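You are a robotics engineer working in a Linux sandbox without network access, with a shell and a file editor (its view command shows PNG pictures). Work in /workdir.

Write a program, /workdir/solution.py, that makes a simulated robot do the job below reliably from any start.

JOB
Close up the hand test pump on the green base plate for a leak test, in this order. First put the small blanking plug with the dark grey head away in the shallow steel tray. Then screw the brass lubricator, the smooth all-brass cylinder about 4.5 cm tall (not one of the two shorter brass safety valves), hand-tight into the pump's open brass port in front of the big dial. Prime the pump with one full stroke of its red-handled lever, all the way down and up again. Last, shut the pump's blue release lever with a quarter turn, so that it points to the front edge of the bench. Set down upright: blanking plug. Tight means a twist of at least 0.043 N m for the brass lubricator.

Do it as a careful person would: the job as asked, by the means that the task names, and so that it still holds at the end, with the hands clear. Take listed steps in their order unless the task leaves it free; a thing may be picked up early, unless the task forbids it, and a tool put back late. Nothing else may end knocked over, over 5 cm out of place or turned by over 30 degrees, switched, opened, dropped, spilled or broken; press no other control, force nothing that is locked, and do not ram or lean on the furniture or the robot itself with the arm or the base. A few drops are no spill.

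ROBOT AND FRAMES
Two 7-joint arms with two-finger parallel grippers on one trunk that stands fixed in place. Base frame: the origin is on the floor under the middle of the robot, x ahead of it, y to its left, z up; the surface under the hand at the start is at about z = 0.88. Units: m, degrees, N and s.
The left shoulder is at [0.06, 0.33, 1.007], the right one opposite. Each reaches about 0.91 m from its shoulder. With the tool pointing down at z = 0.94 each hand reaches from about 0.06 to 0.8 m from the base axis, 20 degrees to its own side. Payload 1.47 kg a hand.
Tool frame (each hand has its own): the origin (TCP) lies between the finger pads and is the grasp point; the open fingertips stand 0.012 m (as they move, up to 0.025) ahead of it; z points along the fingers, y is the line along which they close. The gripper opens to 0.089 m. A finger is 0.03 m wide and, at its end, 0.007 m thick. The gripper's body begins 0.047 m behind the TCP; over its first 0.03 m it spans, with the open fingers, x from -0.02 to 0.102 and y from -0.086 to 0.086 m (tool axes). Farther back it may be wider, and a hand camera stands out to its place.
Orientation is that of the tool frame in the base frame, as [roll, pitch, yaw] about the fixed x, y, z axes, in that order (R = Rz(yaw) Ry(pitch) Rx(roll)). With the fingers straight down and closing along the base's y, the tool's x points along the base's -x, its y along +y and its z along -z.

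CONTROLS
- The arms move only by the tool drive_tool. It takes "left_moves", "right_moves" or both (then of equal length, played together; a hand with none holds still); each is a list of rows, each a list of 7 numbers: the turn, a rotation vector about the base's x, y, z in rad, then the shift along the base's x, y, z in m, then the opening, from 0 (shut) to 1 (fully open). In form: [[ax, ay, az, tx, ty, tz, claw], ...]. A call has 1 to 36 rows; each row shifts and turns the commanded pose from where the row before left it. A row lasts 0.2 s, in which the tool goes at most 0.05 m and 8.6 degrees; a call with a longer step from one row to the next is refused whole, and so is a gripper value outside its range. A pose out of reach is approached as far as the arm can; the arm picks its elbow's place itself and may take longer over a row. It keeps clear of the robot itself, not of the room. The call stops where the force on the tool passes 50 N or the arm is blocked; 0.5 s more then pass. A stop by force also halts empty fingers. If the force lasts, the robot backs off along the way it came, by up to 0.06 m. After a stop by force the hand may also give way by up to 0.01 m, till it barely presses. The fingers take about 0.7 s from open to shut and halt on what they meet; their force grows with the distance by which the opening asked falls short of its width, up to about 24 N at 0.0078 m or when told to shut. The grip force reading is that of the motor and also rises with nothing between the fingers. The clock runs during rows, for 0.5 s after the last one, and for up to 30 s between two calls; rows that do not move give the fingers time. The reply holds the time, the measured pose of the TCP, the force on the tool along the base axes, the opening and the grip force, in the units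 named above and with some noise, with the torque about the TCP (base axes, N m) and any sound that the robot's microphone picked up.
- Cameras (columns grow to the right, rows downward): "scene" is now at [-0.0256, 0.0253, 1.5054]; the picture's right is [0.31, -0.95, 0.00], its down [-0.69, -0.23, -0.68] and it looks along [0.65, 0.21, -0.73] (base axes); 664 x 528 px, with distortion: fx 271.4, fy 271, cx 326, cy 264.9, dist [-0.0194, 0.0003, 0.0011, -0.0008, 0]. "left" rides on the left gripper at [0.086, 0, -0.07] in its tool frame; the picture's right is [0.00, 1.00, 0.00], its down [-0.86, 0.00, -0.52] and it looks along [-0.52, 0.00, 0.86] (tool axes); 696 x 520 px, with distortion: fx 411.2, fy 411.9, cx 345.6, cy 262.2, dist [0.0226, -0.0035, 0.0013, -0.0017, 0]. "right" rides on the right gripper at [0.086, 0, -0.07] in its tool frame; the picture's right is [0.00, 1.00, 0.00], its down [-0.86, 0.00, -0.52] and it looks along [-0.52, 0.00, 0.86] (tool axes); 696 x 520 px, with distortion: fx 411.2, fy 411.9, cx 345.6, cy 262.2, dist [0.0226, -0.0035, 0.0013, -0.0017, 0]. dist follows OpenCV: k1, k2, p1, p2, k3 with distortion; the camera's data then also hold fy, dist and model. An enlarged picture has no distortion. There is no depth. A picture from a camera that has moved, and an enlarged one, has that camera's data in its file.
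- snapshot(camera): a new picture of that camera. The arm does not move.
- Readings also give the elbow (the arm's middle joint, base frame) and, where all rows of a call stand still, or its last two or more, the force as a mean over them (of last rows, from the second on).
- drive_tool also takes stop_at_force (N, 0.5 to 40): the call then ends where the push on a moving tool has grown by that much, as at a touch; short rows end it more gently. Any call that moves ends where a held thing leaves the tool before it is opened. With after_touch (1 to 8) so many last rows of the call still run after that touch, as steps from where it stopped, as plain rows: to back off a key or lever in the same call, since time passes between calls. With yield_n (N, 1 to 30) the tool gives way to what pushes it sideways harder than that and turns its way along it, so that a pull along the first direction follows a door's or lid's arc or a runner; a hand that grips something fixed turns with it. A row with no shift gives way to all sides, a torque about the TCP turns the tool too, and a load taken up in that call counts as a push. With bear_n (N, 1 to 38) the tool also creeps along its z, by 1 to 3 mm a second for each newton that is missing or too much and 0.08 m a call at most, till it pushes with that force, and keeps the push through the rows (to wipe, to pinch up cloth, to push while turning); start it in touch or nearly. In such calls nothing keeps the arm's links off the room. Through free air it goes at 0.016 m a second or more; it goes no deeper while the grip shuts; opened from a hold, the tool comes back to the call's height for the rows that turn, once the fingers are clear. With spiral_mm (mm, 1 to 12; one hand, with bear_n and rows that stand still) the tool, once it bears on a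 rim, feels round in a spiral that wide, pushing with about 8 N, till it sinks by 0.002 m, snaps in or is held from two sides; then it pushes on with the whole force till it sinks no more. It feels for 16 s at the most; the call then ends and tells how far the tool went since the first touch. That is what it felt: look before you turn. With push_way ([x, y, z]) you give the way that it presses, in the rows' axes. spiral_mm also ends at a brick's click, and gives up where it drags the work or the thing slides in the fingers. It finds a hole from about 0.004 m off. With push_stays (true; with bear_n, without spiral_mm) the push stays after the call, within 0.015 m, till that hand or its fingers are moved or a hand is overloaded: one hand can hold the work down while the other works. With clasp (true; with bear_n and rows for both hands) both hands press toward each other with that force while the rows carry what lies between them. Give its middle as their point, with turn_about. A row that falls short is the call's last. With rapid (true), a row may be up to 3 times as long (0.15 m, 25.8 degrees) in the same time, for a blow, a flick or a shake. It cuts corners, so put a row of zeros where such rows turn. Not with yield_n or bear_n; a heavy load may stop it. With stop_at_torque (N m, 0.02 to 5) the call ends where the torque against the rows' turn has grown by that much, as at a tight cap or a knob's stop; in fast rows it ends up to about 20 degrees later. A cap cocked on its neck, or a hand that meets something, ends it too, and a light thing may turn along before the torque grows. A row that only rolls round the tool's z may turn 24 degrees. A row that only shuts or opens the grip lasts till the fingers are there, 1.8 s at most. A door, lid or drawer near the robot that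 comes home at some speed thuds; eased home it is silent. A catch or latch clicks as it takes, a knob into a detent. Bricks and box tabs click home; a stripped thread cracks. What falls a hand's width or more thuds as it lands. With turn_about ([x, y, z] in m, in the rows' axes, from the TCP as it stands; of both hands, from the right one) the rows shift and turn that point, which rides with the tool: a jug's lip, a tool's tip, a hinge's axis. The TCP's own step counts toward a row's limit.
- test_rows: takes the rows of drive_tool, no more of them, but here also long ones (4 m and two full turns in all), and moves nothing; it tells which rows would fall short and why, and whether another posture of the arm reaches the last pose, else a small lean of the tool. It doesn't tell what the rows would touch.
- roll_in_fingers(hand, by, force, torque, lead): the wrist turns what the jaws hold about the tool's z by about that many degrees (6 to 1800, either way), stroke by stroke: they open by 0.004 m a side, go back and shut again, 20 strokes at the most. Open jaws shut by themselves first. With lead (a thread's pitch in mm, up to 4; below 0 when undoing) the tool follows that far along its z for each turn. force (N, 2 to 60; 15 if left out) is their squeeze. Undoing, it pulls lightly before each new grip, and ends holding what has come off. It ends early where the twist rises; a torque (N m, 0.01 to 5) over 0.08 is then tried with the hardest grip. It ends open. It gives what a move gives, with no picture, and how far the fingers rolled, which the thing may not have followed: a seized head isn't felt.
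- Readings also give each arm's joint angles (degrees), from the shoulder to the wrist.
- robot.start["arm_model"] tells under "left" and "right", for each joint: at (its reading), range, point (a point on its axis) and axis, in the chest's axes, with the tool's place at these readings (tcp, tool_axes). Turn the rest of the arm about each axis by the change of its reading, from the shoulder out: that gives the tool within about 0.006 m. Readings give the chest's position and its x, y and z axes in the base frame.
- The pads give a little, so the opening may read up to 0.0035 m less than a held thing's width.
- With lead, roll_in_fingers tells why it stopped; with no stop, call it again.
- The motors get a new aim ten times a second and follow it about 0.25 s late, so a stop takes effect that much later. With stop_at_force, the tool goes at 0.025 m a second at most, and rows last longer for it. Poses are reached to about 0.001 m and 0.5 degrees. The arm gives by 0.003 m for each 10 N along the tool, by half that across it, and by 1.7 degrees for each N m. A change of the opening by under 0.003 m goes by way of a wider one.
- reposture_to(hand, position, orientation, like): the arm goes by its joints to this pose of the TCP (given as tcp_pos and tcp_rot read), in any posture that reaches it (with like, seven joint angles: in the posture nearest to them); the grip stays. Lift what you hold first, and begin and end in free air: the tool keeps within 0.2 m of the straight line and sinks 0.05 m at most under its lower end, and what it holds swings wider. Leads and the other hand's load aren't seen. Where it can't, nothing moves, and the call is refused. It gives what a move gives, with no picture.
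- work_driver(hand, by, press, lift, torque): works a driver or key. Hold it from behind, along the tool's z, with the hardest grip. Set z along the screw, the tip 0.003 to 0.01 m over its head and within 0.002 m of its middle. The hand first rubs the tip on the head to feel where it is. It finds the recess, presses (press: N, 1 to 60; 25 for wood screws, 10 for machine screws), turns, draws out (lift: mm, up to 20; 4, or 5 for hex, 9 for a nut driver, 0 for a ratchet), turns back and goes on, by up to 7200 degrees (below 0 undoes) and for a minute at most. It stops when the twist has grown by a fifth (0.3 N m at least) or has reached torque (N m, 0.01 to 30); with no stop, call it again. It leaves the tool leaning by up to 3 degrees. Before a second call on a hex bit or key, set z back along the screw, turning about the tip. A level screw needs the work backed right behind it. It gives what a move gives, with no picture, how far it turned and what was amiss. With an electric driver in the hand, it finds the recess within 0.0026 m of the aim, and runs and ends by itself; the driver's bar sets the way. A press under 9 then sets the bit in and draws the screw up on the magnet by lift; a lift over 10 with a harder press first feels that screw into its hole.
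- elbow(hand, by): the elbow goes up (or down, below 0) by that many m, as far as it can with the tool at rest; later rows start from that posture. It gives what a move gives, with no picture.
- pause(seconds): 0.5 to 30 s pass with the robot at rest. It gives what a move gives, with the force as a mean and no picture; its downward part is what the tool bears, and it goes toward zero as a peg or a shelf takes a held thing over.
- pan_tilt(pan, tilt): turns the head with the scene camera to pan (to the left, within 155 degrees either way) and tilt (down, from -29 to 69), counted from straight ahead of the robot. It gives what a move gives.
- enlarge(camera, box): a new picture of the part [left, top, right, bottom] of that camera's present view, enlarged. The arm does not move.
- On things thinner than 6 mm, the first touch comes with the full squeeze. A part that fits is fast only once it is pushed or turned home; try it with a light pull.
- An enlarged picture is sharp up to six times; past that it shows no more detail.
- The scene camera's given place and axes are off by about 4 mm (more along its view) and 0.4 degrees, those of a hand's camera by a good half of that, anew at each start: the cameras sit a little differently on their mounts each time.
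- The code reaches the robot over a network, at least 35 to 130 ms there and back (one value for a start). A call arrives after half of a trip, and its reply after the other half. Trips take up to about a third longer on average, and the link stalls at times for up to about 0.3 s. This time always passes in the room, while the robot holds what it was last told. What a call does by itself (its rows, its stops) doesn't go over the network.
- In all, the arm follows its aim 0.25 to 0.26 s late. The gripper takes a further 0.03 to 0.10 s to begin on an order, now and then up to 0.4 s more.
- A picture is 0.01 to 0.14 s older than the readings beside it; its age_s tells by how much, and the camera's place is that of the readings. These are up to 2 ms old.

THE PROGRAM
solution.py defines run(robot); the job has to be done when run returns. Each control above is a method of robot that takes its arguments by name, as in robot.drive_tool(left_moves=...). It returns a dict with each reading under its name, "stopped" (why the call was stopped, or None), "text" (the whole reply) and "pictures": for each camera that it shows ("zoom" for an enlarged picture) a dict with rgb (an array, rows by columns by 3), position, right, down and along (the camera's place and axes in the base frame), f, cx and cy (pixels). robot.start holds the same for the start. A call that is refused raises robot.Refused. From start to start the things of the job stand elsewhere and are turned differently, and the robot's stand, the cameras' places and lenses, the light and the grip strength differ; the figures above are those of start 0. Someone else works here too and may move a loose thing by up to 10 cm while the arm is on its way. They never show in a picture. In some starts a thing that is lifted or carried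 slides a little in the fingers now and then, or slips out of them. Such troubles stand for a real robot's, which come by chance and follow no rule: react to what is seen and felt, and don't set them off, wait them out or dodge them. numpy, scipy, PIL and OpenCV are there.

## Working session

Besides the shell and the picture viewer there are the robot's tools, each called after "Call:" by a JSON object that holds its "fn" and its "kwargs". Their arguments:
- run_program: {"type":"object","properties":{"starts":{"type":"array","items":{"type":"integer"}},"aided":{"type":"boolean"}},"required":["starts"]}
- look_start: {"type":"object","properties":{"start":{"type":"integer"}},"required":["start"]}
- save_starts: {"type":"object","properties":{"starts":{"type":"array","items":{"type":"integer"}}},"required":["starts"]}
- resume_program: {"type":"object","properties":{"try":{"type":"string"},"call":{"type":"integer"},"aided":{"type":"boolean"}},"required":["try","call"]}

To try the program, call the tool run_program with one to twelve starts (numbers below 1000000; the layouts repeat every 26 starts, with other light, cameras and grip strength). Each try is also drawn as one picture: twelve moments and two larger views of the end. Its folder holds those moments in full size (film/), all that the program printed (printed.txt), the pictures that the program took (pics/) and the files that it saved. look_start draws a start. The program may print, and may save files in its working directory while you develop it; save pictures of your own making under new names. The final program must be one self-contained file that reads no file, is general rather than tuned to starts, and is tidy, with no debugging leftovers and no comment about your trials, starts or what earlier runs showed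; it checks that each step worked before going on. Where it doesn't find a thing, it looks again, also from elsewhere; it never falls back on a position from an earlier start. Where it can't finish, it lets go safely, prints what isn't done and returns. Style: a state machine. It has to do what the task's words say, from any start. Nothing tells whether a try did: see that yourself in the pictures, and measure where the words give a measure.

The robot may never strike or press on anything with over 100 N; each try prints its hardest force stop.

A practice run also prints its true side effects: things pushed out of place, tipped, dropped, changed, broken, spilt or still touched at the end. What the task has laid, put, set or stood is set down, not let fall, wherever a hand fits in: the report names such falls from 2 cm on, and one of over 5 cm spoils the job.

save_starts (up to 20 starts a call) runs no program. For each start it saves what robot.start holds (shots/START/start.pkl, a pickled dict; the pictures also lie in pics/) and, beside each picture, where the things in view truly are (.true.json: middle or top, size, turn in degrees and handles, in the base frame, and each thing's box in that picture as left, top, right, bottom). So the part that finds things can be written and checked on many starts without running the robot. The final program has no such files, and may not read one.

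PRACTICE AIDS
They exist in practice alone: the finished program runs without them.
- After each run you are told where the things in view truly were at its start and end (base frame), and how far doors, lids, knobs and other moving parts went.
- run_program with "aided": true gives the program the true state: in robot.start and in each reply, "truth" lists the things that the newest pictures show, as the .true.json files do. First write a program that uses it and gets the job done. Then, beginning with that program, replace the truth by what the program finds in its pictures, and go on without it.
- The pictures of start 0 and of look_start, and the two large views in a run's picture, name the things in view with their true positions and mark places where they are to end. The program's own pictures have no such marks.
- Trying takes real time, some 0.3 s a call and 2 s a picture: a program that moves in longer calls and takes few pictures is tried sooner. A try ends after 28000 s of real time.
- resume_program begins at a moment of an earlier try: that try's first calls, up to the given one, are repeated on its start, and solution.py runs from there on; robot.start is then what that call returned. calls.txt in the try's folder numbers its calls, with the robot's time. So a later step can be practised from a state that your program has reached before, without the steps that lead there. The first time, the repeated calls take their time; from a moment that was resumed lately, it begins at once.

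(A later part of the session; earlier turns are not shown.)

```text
touch    t43.0 [0.5952, 0.0152, 0.946] gap 0.0241 19.6 J [47, 33, -24, 78, 13, 72, -157] el1.23  plug [0.743, 0.168, 0.899] t0 ator [0.595, 0.015, 0.925] t0 tray [0.743, 0.169, 0.883] t stopped in row 9 (left hand): the force on the tool changed by as much as was asked; the commanded pose now lies on the row's line, as far along as the tool got  
up       t45.5 [0.5945, 0.0162, 0.9966] gap 0.0401 0.0 J [46, 32, -23, 71, 12, 79, -157] el1.23  plug [0.743, 0.168, 0.899] t0 ator [0.595, 0.015, 0.925] t0 tray [0.743, 0.169, 0.883] t

start 18: the program ran to its end; ended at 50 s after 23 calls; force stops 0; side effects: none; picture: runs/009_start18/film.png
truly, at the start (base frame, m): blanking plug middle [0.221, 0.29, 0.895], turned -113.0 degrees; steel parts tray top [0.527, 0.263, 0.883], turned -113.0 degrees; test port middle [0.595, 0.065, 0.898], turned -90.0 degrees; pump lever middle [0.584, -0.03, 1.033], turned to -0.0 degrees (shut 0.0, open 30.0); release lever middle [0.585, -0.131, 0.929], turned to 90.0 degrees (shut 0.0, open 90.0); rubber stamp middle [0.37, -0.104, 0.919], turned -80.0 degrees; brass lubricator middle [0.4, 0.146, 0.902], turned -90.0 degrees; pen middle [0.3, 0.016, 0.885], turned -85.0 degrees; index card middle [0.385, 0.031, 0.88], turned -87.0 degrees; polishing mop middle [0.48, -0.39, 0.985], turned to 0.0 degrees (shut 0.0, open 360.0)
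truly, at the end (base frame, m): blanking plug middle [0.525, 0.264, 0.899], turned -107.0 degrees; steel parts tray top [0.527, 0.263, 0.883], turned -113.0 degrees; test port middle [0.595, 0.065, 0.898], turned -90.0 degrees; pump lever middle [0.584, -0.03, 1.033], turned to -0.0 degrees (shut 0.0, open 30.0); release lever middle [0.585, -0.131, 0.929], turned to 90.0 degrees (shut 0.0, open 90.0); brass lubricator middle [0.595, 0.065, 0.925], turned -92.0 degrees; gauge needle middle [0.69, 0.073, 0.984], turned to -0.0 degrees (shut 0.0, open 272.0); pump ram middle [0.695, -0.03, 0.96], slid to 0.0 (shut -0.001, open 0.02); steel parts tray middle [0.527, 0.263, 0.891], turned -23.0 degrees; index card middle [0.385, 0.031, 0.88], turned -87.0 degrees; rubber stamp middle [0.37, -0.104, 0.919], turned -80.0 degrees; sponge middle [0.87, 0.13, 0.896]; pen middle [0.3, 0.016, 0.885], turned -85.0 degrees; polishing mop middle [0.48, -0.39, 0.985], turned to 0.0 degrees (shut 0.0, open 360.0); scrap tin middle [0.92, -0.03, 0.903], turned -90.0 degrees; polisher switch middle [0.412, -0.383, 0.908], turned to 0.0 degrees (shut 0.0, open 50.0)
truly, parts that move: pump lever turns from 0 (shut) to 30 (open) degrees: -0 at the start, -0 to -0 on the way, -0 at the end; release lever turns from 0 (shut) to 90 (open) degrees: 90 at the start, 90 to 90 on the way, 90 at the end; polishing mop turns from 0 (shut) to 360 (open) degrees: 0 at the start, 0 to 0 on the way, 0 at the end; polisher switch turns from 0 (shut) to 50 (open) degrees: 0 at the start, 0 to 0 on the way, 0 at the end; gauge needle turns from 0 (shut) to 272 (open) degrees: -0 at the start, -0 to -0 on the way, -0 at the end; pump ram slides from -1 (shut) to 20 (open) mm: 0 at the start, 0 to 0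 on the way, 0 at the end
0.1 J [40, -1, -32, 115, 0, 66, -160] el1.30  plug [0.525, 0.264, 0.899] t0 ator [0.4, 0.146, 0.902] t0 tray [0.527, 0.263, 0.883] t   
above    t21.5 [0.3997, 0.1473, 1.0816] gap 0.0447 0.0 J [49, -19, -17, 116, -6, 82, -147] el1.30  plug [0.525, 0.264, 0.899] t0 ator [0.4, 0.146, 0.902] t0 tray [0.527, 0.263, 0.883] t   
hover    t22.8 [0.4033, 0.1472, 0.9708] gap 0.0447 0.1 J [48, -16, -18, 132, -6, 64, -147] el1.30  plug [0.525, 0.264, 0.899] t0 ator [0.4, 0.146, 0.902] t0 tray [0.527, 0.263, 0.883] t   
around   t24.2 [0.3971, 0.143, 0.9211] gap 0.0447 0.1 J [48, -13, -18, 138, -5, 55, -147] el1.30  plug [0.525, 0.264, 0.899] t0 ator [0.4, 0.146, 0.902] t0 tray [0.527, 0.263, 0.883] t   
shut     t26.2 [0.3973, 0.1422, 0.9213] gap 0.0239 27.9 J [48, -13, -18, 138, -5, 55, -147] el1.30  plug [0.525, 0.264, 0.899] t0 ator [0.4, 0.142, 0.902] t0 tray [0.527, 0.263, 0.883] t   
lifted   t27.5 [0.4002, 0.1483, 0.969] gap 0.0239 27.1 J [47, -17, -18, 133, -6, 63, -148] el1.30  plug [0.525, 0.264, 0.899] t0 ator [0.403, 0.148, 0.95] t0 tray [0.527, 0.263, 0.883] t   
overport t29.7 [0.5969, 0.0644, 0.9763] gap 0.0239 27.4 J [43, 27, -22, 82, 10, 74, -160] el1.25  plug [0.525, 0.264, 0.899] t0 ator [0.6, 0.064, 0.958] t0 tray [0.527, 0.263, 0.883] t   
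wait     t33.3 [0.5958, 0.0645, 0.9756] gap 0.0239 27.0 J [43, 26, -22, 82, 10, 73, -160] el1.25  plug [0.525, 0.264, 0.899] t0 ator [0.599, 0.064, 0.957] t0 tray [0.527, 0.263, 0.883] t   
low      t34.4 [0.5958, 0.065, 0.9551] gap 0.0239 27.8 J [43, 27, -21, 85, 10, 70, -160] el1.25  plug [0.525, 0.264, 0.899] t0 ator [0.599, 0.065, 0.936] t0 tray [0.527, 0.263, 0.883] t   
touch    t37.0 [0.5945, 0.0661, 0.949] gap 0.0239 27.7 J [43, 27, -21, 86, 10, 69, -160] el1.25  plug [0.525, 0.264, 0.899] t0 ator [0.597, 0.066, 0.93] t0 tray [0.527, 0.263, 0.883] t stopped in row 10 (left hand): the force on the tool changed by as much as was asked; the commanded pose now lies on the row's line, as far along as the tool got  
spiral   t48.0 [0.5919, 0.0652, 0.9437] gap 0.0239 28.0 J [42, 26, -20, 88, 10, 67, -160] el1.25  plug [0.525, 0.264, 0.899] t0 ator [0.595, 0.065, 0.925] t0 tray [0.527, 0.263, 0.883] t stopped in row 3 (left hand): it sank and bears again, or is held from two sides; the commanded pose is now the measured one  
up       t50.3 [0.5936, 0.0654, 0.9926] gap 0.0401 0.0 J [41, 25, -19, 81, 9, 75, -159] el1.25  plug [0.525, 0.264, 0.899] t0 ator [0.595, 0.065, 0.925] t0 tray [0.527, 0.263, 0.883] t

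start 19: the program ran to its end; ended at 48 s after 23 calls; force stops 0; side effects: none; picture: runs/009_start19/film.png
truly, at the start (base frame, m): blanking plug middle [0.265, 0.168, 0.895], turned 58.0 degrees; steel parts tray top [0.643, 0.14, 0.883], turned -37.0 degrees; test port middle [0.595, -0.035, 0.898], turned -90.0 degrees; pump lever middle [0.584, -0.13, 1.033], turned to -0.0 degrees (shut 0.0, open 30.0); release lever middle [0.585, -0.231, 0.929], turned to 90.0 degrees (shut 0.0, open 90.0); rubber stamp middle [0.433, -0.25, 0.919], turned -80.0 degrees; pen middle [0.363, -0.13, 0.885], turned -85.0 degrees; brass lubricator middle [0.463, 0.0, 0.902], turned -90.0 degrees; index card middle [0.448, -0.115, 0.88], turned -87.0 degrees; polishing mop middle [0.48, -0.49, 0.985], turned to 0.0 degrees (shut 0.0, open 360.0)
truly, at the end (base frame, m): blanking plug middle [0.515, 0.123, 0.895], turned 46.0 degrees; steel parts tray top [0.643, 0.14, 0.883], turned -37.0 degrees; test port middle [0.595, -0.035, 0.898], turned -90.0 degrees; pump lever middle [0.584, -0.13, 1.033], turned to -0.0 degrees (shut 0.0, open 30.0); release lever middle [0.585, -0.231, 0.929], turned to 90.0 degrees (shut 0.0, open 90.0); brass lubricator middle [0.595, -0.035, 0.925], turned -91.0 degrees; gauge needle middle [0.689, -0.027, 0.984], turned to -0.0 degrees (shut 0.0, open 272.0); pump ram middle [0.695, -0.13, 0.96], slid to 0.0 (shut -0.001, open 0.02); index card middle [0.448, -0.115, 0.88], turned -87.0 degrees; steel parts tray middle [0.643, 0.14, 0.891], turned 53.0 degrees; pen middle [0.363, -0.13, 0.885], turned -85.0 degrees; rubber stamp middle [0.433, -0.25, 0.919], turned -80.0 degrees; sponge middle [0.87, 0.03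, 0.896]; scrap tin middle [0.92, -0.13, 0.903], turned -90.0 degrees; polishing mop middle [0.48, -0.49, 0.985], turned to 0.0 degrees (shut 0.0, open 360.0); pipe union middle [0.741, 0.31, 0.889], turned -91.0 degrees
truly, parts that move: pump lever turns from 0 (shut) to 30 (open) degrees: -0 at the start, -0 to -0 on the way, -0 at the end; release lever turns from 0 (shut) to 90 (open) degrees: 90 at the start, 90 to 90 on the way, 90 at the end; polishing mop turns from 0 (shut) to 360 (open) degrees: 0 at the start, 0 to 0 on the way, 0 at the end; polisher switch turns from 0 (shut) to 50 (open) degrees: 0 at the start, 0 to 0 on the way, 0 at the end; gauge needle turns from 0 (shut) to 272 (open) degrees: -0 at the start, -0 to -0 on the way, -0 at the end; blowdown spindle turns from 0 (shut) to 720 (open) degrees: 0 at the start, 0 to 0 on the way, 0 at the end; pump ram slides from -1 (shut) to 20 (open) mm: 0 at the start, 0 to 0 on the way, 0 at the end
3, 0.1404, 0.9772] gap 0.0398 0.0 J [24, 19, -5, 94, -3, 56, -157] el1.27  plug [0.515, 0.123, 0.895] t0 ator [0.463, 0.0, 0.902] t0 tray [0.643, 0.14, 0.883] t   
above    t24.0 [0.462, 0.0006, 1.0806] gap 0.0439 0.1 J [35, 8, 5, 88, -1, 83, -140] el1.29  plug [0.515, 0.123, 0.895] t0 ator [0.463, 0.0, 0.902] t0 tray [0.643, 0.14, 0.883] t   
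hover    t25.3 [0.4631, 0.0002, 0.9713] gap 0.0439 0.0 J [34, 10, 6, 104, -1, 66, -140] el1.29  plug [0.515, 0.123, 0.895] t0 ator [0.463, 0.0, 0.902] t0 tray [0.643, 0.14, 0.883] t   
around   t26.7 [0.4632, 0.0016, 0.9211] gap 0.0439 0.1 J [34, 12, 6, 110, -1, 58, -140] el1.29  plug [0.515, 0.123, 0.895] t0 ator [0.463, 0.0, 0.902] t0 tray [0.643, 0.14, 0.883] t   
shut     t29.1 [0.4631, 0.0016, 0.9211] gap 0.024 27.0 J [34, 12, 6, 110, -1, 58, -140] el1.29  plug [0.515, 0.123, 0.895] t0 ator [0.463, 0.002, 0.903] t0 tray [0.643, 0.14, 0.883] t   
lifted   t30.5 [0.4631, -0.0012, 0.9701] gap 0.024 27.0 J [34, 10, 6, 104, -1, 66, -140] el1.29  plug [0.515, 0.123, 0.895] t0 ator [0.463, -0.001, 0.951] t0 tray [0.643, 0.14, 0.883] t   
overport t32.1 [0.5948, -0.0361, 0.9759] gap 0.024 26.6 J [34, 38, 1, 63, -1, 80, -145] el1.21  plug [0.515, 0.123, 0.895] t0 ator [0.595, -0.036, 0.957] t0 tray [0.643, 0.14, 0.883] t   
wait     t35.6 [0.5945, -0.0361, 0.9759] gap 0.024 26.1 J [34, 38, 1, 63, -1, 79, -145] el1.21  plug [0.515, 0.123, 0.895] t0 ator [0.595, -0.036, 0.957] t0 tray [0.643, 0.14, 0.883] t   
low      t36.8 [0.596, -0.0353, 0.953] gap 0.024 25.9 J [33, 38, 2, 66, -1, 76, -145] el1.21  plug [0.515, 0.123, 0.895] t0 ator [0.596, -0.035, 0.934] t0 tray [0.643, 0.14, 0.883] t   
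touch    t39.0 [0.5964, -0.0343, 0.949] gap 0.024 27.1 J [33, 38, 2, 67, -1, 75, -145] el1.21  plug [0.515, 0.123, 0.895] t0 ator [0.596, -0.035, 0.93] t0 tray [0.643, 0.14, 0.883] t stopped in row 8 (left hand): the force on the tool changed by as much as was asked; the commanded pose now lies on the row's line, as far along as the tool got  
spiral   t45.3 [0.5948, -0.0353, 0.9441] gap 0.024 26.8 J [33, 39, 2, 66, -1, 76, -145] el1.20  plug [0.515, 0.123, 0.895] t0 ator [0.595, -0.035, 0.925] t0 tray [0.643, 0.14, 0.883] t stopped in row 3 (left hand): it sank and bears again, or is held from two sides; the commanded pose is now the measured one  
up       t48.1 [0.5937, -0.0349, 0.9936] gap 0.0399 0.0 J [33, 39, 3, 58, -2, 84, -145] el1.20  plug [0.515, 0.123, 0.895] t0 ator [0.595, -0.035, 0.925] t0 tray [0.643, 0.14, 0.883] t

start 24: the program ran to its end; ended at 46 s after 22 calls; force stops 0; side effects: none; picture: runs/009_start24/film.png
truly, at the start (base frame, m): blanking plug middle [0.212, 0.431, 0.895], turned 149.0 degrees; steel parts tray top [0.614, 0.218, 0.883], turned -7.0 degrees; test port middle [0.595, 0.015, 0.898], turned -90.0 degrees; pump lever middle [0.584, -0.08, 1.033], turned to -0.0 degrees (shut 0.0, open 30.0); release lever middle [0.585, -0.181, 0.929], turned to 90.0 degrees (shut 0.0, open 90.0); rubber stamp middle [0.37, -0.049, 0.919], turned -80.0 degrees; brass lubricator middle [0.4, 0.201, 0.902], turned -90.0 degrees; pen middle [0.3, 0.071, 0.885], turned -85.0 degrees; index card middle [0.385, 0.086, 0.88], turned -87.0 degrees
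truly, at the end (base frame, m): blanking plug middle [0.614, 0.217, 0.899], turned 104.0 degrees; steel parts tray top [0.614, 0.218, 0.883], turned -7.0 degrees; test port middle [0.595, 0.015, 0.898], turned -90.0 degrees; pump lever middle [0.584, -0.08, 1.033], turned to -0.0 degrees (shut 0.0, open 30.0); release lever middle [0.585, -0.181, 0.929], turned to 90.0 degrees (shut 0.0, open 90.0); brass lubricator middle [0.595, 0.015, 0.925], turned -90.0 degrees; gauge needle middle [0.69, 0.023, 0.984], turned to -0.0 degrees (shut 0.0, open 272.0); pump ram middle [0.695, -0.08, 0.96], slid to 0.0 (shut -0.001, open 0.02); steel parts tray middle [0.614, 0.218, 0.891], turned 83.0 degrees; index card middle [0.385, 0.086, 0.88], turned -87.0 degrees; rubber stamp middle [0.37, -0.049, 0.919], turned -80.0 degrees; sponge middle [0.87, 0.08, 0.896]; pen middle [0.3, 0.071, 0.885], turned -85.0 degrees; polishing mop middle [0.48, -0.44, 0.985], turned to 0.0 degrees (shut 0.0, open 360.0); scrap tin middle [0.92, -0.08, 0.903], turned -90.0 degrees; polisher switch middle [0.412, -0.433, 0.908], turned to 0.0 degrees (shut 0.0, open 50.0)
truly, parts that move: pump lever turns from 0 (shut) to 30 (open) degrees: -0 at the start, -0 to -0 on the way, -0 at the end; release lever turns from 0 (shut) to 90 (open) degrees: 90 at the start, 90 to 90 on the way, 90 at the end; polishing mop turns from 0 (shut) to 360 (open) degrees: 0 at the start, 0 to 0 on the way, 0 at the end; polisher switch turns from 0 (shut) to 50 (open) degrees: 0 at the start, 0 to 0 on the way, 0 at the end; gauge needle turns from 0 (shut) to 272 (open) degrees: -0 at the start, -0 to -0 on the way, -0 at the end; pump ram slides from -1 (shut) to 20 (open) mm: 0 at the start, 0 to 0 on the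 way, 0 at the end
anded pose now lies on the row's line, as far along as the tool got  
open     t22.9 [0.6139, 0.2166, 0.9228] gap 0.0404 0.1 J [46, 25, -41, 98, 18, 63, -172] el1.25  plug [0.614, 0.217, 0.899] t0 ator [0.4, 0.201, 0.902] t0 tray [0.614, 0.218, 0.883] t   
up       t24.3 [0.6144, 0.2167, 0.9823] gap 0.0404 0.0 J [45, 22, -41, 91, 15, 72, -170] el1.26  plug [0.614, 0.217, 0.899] t0 ator [0.4, 0.201, 0.902] t0 tray [0.614, 0.218, 0.883] t   
above    t26.5 [0.3998, 0.1999, 1.0818] gap 0.0449 0.0 J [59, -26, -30, 120, -13, 84, -146] el1.29  plug [0.614, 0.217, 0.899] t0 ator [0.4, 0.201, 0.902] t0 tray [0.614, 0.218, 0.883] t   
hover    t27.9 [0.3991, 0.2018, 0.9697] gap 0.0449 0.0 J [57, -25, -33, 137, -14, 66, -146] el1.29  plug [0.614, 0.217, 0.899] t0 ator [0.4, 0.201, 0.902] t0 tray [0.614, 0.218, 0.883] t   
around   t29.3 [0.4, 0.2014, 0.9223] gap 0.0449 0.1 J [58, -21, -35, 142, -14, 57, -148] el1.30  plug [0.614, 0.217, 0.899] t0 ator [0.4, 0.201, 0.902] t0 tray [0.614, 0.218, 0.883] t   
shut     t31.7 [0.3999, 0.2015, 0.9225] gap 0.0241 25.2 J [58, -21, -35, 142, -14, 57, -148] el1.30  plug [0.614, 0.217, 0.899] t0 ator [0.4, 0.202, 0.903] t1 tray [0.614, 0.218, 0.883] t   
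lifted   t33.1 [0.3997, 0.2013, 0.9703] gap 0.0241 25.3 J [57, -25, -32, 136, -14, 65, -147] el1.29  plug [0.614, 0.217, 0.899] t0 ator [0.4, 0.201, 0.95] t1 tray [0.614, 0.218, 0.883] t   
overport t35.6 [0.596, 0.0147, 0.9738] gap 0.0241 25.8 J [53, 34, -33, 74, 18, 77, -159] el1.22  plug [0.614, 0.217, 0.899] t0 ator [0.596, 0.015, 0.954] t1 tray [0.614, 0.218, 0.883] t   
wait     t39.2 [0.5956, 0.0149, 0.9743] gap 0.0241 25.4 J [53, 34, -33, 74, 18, 77, -159] el1.22  plug [0.614, 0.217, 0.899] t0 ator [0.596, 0.015, 0.954] t1 tray [0.614, 0.218, 0.883] t   
low      t40.4 [0.5955, 0.0139, 0.9547] gap 0.0241 25.6 J [53, 34, -32, 77, 18, 74, -159] el1.22  plug [0.614, 0.217, 0.899] t0 ator [0.596, 0.014, 0.935] t1 tray [0.614, 0.218, 0.883] t   
touch    t43.3 [0.5948, 0.0149, 0.9453] gap 0.0241 25.2 J [53, 34, -32, 78, 18, 73, -160] el1.22  plug [0.614, 0.217, 0.899] t0 ator [0.595, 0.015, 0.925] t0 tray [0.614, 0.218, 0.883] t stopped in row 11 (left hand): the force on the tool changed by as much as was asked; the commanded pose now lies on the row's line, as far along as the tool got  
up       t45.7 [0.595, 0.0146, 0.9956] gap 0.0404 0.2 J [51, 34, -31, 71, 17, 80, -158] el1.23  plug [0.614, 0.217, 0.899] t0 ator [0.595, 0.015, 0.925] t0 tray [0.614, 0.218, 0.883] t
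```

```bash
cd /workdir; ls; ls dev runs; cat dev/base.py; cat dev/p7.py; cat dev/geo.py; cat dev/truth.py
```

```text
dev
pics
runs
shots
solution.py
start0
view
dev:
base.py
geo.py
mont.py
o.py
p1.py
p2.py
p3.py
p4.py
p5.py
p6.py
p7.py
summ.py
truth.py

runs:
003_start0
004_start0
005_start0
006_start0
007_start0
008_start0
009_start1
009_start10
009_start12
009_start16
009_start17
009_start18
009_start19
009_start2
009_start24
009_start3
009_start5
009_start7
import numpy as np, cv2, time
from scipy.spatial.transform import Rotation as Rot
def down(yaw=0.0,pitch=0.0,roll=0.0):
    return Rot.from_euler('z',yaw,degrees=True)*Rot.from_euler('y',pitch,degrees=True)*Rot.from_euler('x',roll,degrees=True)*Rot.from_euler('xyz',[180,0,180],degrees=True)
class B:
    def __init__(s,robot):
        s.r=robot; s.last=robot.start; s.grip={'left':1.0,'right':1.0}
    def pos(s,h): return np.array(s.last[h+'_tcp_pos'])
    def rot(s,h): return Rot.from_euler('xyz',s.last[h+'_tcp_rot'],degrees=True)
    def call(s,name,**k):
        o=getattr(s.r,name)(**k)
        if 'left_tcp_pos' in o: s.last=o
        return o
    def rows(s,h,p=None,R=None,g=None,step=0.04,ang=7.5):
        d=np.zeros(3) if p is None else np.array(p)-s.pos(h)
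        w=np.zeros(3) if R is None else (R*s.rot(h).inv()).as_rotvec()
        if g is not None: s.grip[h]=g
        n=int(max(1,np.ceil(np.linalg.norm(d)/step),np.ceil(np.degrees(np.linalg.norm(w))/ang)))
        return [[*map(float,w/n),*map(float,d/n),s.grip[h]] for _ in range(n)]
    def go(s,h,p=None,R=None,g=None,step=0.04,ang=7.5,**k):
        rows=s.rows(h,p,R,g,step,ang)
        for i in range(0,len(rows),36):
            o=s.call('drive_tool',**{h+'_moves':rows[i:i+36]},**k)
            if o['stopped']: break
        print(h,'go',None if p is None else np.round(p,4),'->',s.pos(h),s.last[h+'_tcp_rot'],'F',s.last[h+'_wrist_force'],'T',s.last[h+'_torque'],'gap',s.last[h+'_finger_gap'],s.last[h+'_finger_force'],'J',s.last[h+'_joint angles'],o['stopped'],list(o.get('pictures',{})))
        return o
    def truth(s,name,key=None):
        for t in s.r.start['truth']:
            if t['name']==name and (key is None or key in t): return t
SH=np.array([0.06,0.33])
def az(p): return np.degrees(np.arctan2(p[1]-SH[1],p[0]-SH[0]))
def run(robot):
    b=B(robot); h='left'
    state={}
    def T(name,key='centre'):
        for t in b.last['truth']:
            if t['name']==name and key in t: state[name]=t
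        return np.array(state[name][key])
    prev={}
    def watch(tag):
        s=''
        for n,k in (('blanking plug','centre'),('brass lubricator','centre'),('steel parts tray','top')):
            c=T(n,k); s+=' %s %s t%s'%(n[-4:],c.tolist(),state[n].get('tilt',''))
        o=b.last
        print('%-8s t%.1f'%(tag,o['t']),o['left_tcp_pos'],'gap',o['left_finger_gap'],o['left_finger_force'],'J',np.round(o['left_joint angles']).astype(int).tolist(),'el%.2f'%o['left_elbow'][2],s,o['stopped'] or '',o.get('heard',''),o.get('left hand out of reach, approached as far as the arm can',''))
    def path(p,yaw,pitch,step=0.035):
        p0=b.pos(h); R0=b.rot(h); x=R0.apply([0,1,0]); y0=np.degrees(np.arctan2(-x[0],x[1])); t0=np.degrees(np.arcsin(R0.apply([1,0,0])[2]))
        a0,a1=az(p0),az(p); r0=np.linalg.norm(p0[:2]-SH); r1=np.linalg.norm(p[:2]-SH)
        n=int(np.ceil(max(1,np.hypot(np.hypot(r1-r0,max(r0,r1)*np.radians(a1-a0)),p[2]-p0[2])/step,np.hypot(yaw-y0,pitch-t0)/7)))
        rows=[]; pp,RR=p0,R0
        for i in range(1,n+1):
            f=i/n; a=np.radians(a0+(a1-a0)*f); r=r0+(r1-r0)*f
            q=np.array([SH[0]+r*np.cos(a),SH[1]+r*np.sin(a),p0[2]+(p[2]-p0[2])*f]); R=down(y0+(yaw-y0)*f,t0+(pitch-t0)*f)
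            rows.append([*map(float,(R*RR.inv()).as_rotvec()),*map(float,q-pp),b.grip[h]]); pp,RR=q,R
        for i in range(0,n,36):
            o=b.call('drive_tool',left_moves=rows[i:i+36])
            if o['stopped']: break
    b.call('drive_tool',right_moves=b.rows('right',[0.3,-0.33,1.25]))
    watch('start')
    def pick(name,dz,pitch):
        for i in range(3):
            c=T(name); yaw=max(az(c)+20,0); b.grip[h]=0.5
            path(np.array([c[0],c[1],1.08]),yaw,pitch); watch('above')
            if np.linalg.norm(T(name)-c)>0.002: continue
            path(np.array([c[0],c[1],0.97]),yaw,pitch); watch('hover')
            if np.linalg.norm(T(name)-c)>0.002: continue
            path(np.array([c[0],c[1],0.88+dz]),yaw,pitch,0.015); watch('around')
            if np.linalg.norm(T(name)-c)>0.002:
                path(np.array([c[0],c[1],1.0]),yaw,pitch); continue
            b.call('drive_tool',left_moves=[[0]*6+[g] for g in (0.33,0.3,0.26,0.2,0,0)]); b.grip[h]=0; watch('shut')
            path(np.array([c[0],c[1],0.97]),yaw,pitch,0.015); watch('lifted')
            return
    tr=T('steel parts tray','top'); pitch=-12 if np.linalg.norm(tr[:2]-SH)>0.6 else 0
    pick('blanking plug',0.04,pitch)
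    for i in range(2):
        tr=T('steel parts tray','top')
        path(np.array([tr[0],tr[1],0.97]),max(az(tr)+20,0),pitch); watch('overtray')
        if np.linalg.norm(T('steel parts tray','top')-tr)<0.002: break
    b.call('drive_tool',left_moves=b.rows(h,[tr[0],tr[1],0.931],step=0.015)); watch('low')
    b.call('drive_tool',left_moves=[[0,0,0,0,0,-0.001,0]]*14,stop_at_force=2.5); watch('touch')
    b.call('drive_tool',left_moves=[[0]*6+[g] for g in (0.2,0.26,0.3,0.36,0.45)]); b.grip[h]=0.45; watch('open')
    b.call('drive_tool',left_moves=b.rows(h,b.pos(h)+[0,0,0.06],step=0.015)); watch('up')
    pick('brass lubricator',0.043,0)
    po=T('test port')
    b.call('drive_tool',left_moves=b.rows(h,[po[0],po[1],0.975],down(0),step=0.03)); watch('overport')
    b.call('pause',seconds=3); watch('wait')
    b.call('drive_tool',left_moves=b.rows(h,[po[0],po[1],0.954],step=0.01)); watch('low')
    b.call('drive_tool',left_moves=[[0,0,0,0,0,-0.001,0]]*12,stop_at_force=3); watch('touch')
    if b.pos(h)[2]>0.948:
        o=b.call('drive_tool',left_moves=[[0]*7]*3,bear_n=5,spiral_mm=6); watch('spiral')
    b.call('drive_tool',left_moves=[[0]*6+[0.45]]); b.grip[h]=0.45
    b.call('drive_tool',left_moves=b.rows(h,b.pos(h)+[0,0,0.05],step=0.015)); watch('up')
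import numpy as np, cv2, pickle, json
def project(p,P):
    P=np.asarray(P,float); d=P-np.asarray(p['position'])
    z=d@np.asarray(p['along']); x=d@np.asarray(p['right'])/z; y=d@np.asarray(p['down'])/z
    k=p.get('dist')
    if k is not None:
        r2=x*x+y*y; g=1+k[0]*r2+k[1]*r2*r2+k[4]*r2**3
        x,y=x*g+2*k[2]*x*y+k[3]*(r2+2*x*x), y*g+k[2]*(r2+2*y*y)+2*k[3]*x*y
    return np.stack([p['cx']+p['f']*x,p['cy']+p.get('fy',p['f'])*y],-1)
def ortho(p,z,x0,x1,y0,y1,res):
    xs=np.arange(x1,x0,-res); ys=np.arange(y1,y0,-res)
    X,Y=np.meshgrid(xs,ys,indexing='ij')
    uv=project(p,np.stack([X,Y,np.full_like(X,z)],-1)).astype(np.float32)
    return cv2.remap(p['rgb'],uv[...,0],uv[...,1],cv2.INTER_CUBIC)
def load(path):
    p=json.load(open(path.replace('.png','.json')))
    p={k:(np.array(v) if isinstance(v,list) else v) for k,v in p.items()}
    p['rgb']=cv2.imread(path)[...,::-1].copy()
    return p
import json
def truth(s):
    th={}
    for c in ['scene','left','right']:
        for t in json.load(open(f'/workdir/shots/{s}/pics/000_{c}.true.json'))['things']:
            th.setdefault(t['name']+('_top' if 'top' in t else ''),t)
    return th
if __name__=='__main__':
  import numpy as np
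  for s in range(26):
    t=truth(s); tr=t.get('steel parts tray_top'); p=t['blanking plug']['centre']; l=t['brass lubricator']['centre']; po=t['test port']['centre']
    f=lambda q: round(float(np.hypot(q[0]-.06,q[1]-.33)),3)
    print(s,tr['top'],tr['yaw'],f(tr['top']),'| plug',p[:2],f(p),'| lub',l[:2],f(l),'| port',po[:2],f(po))
```

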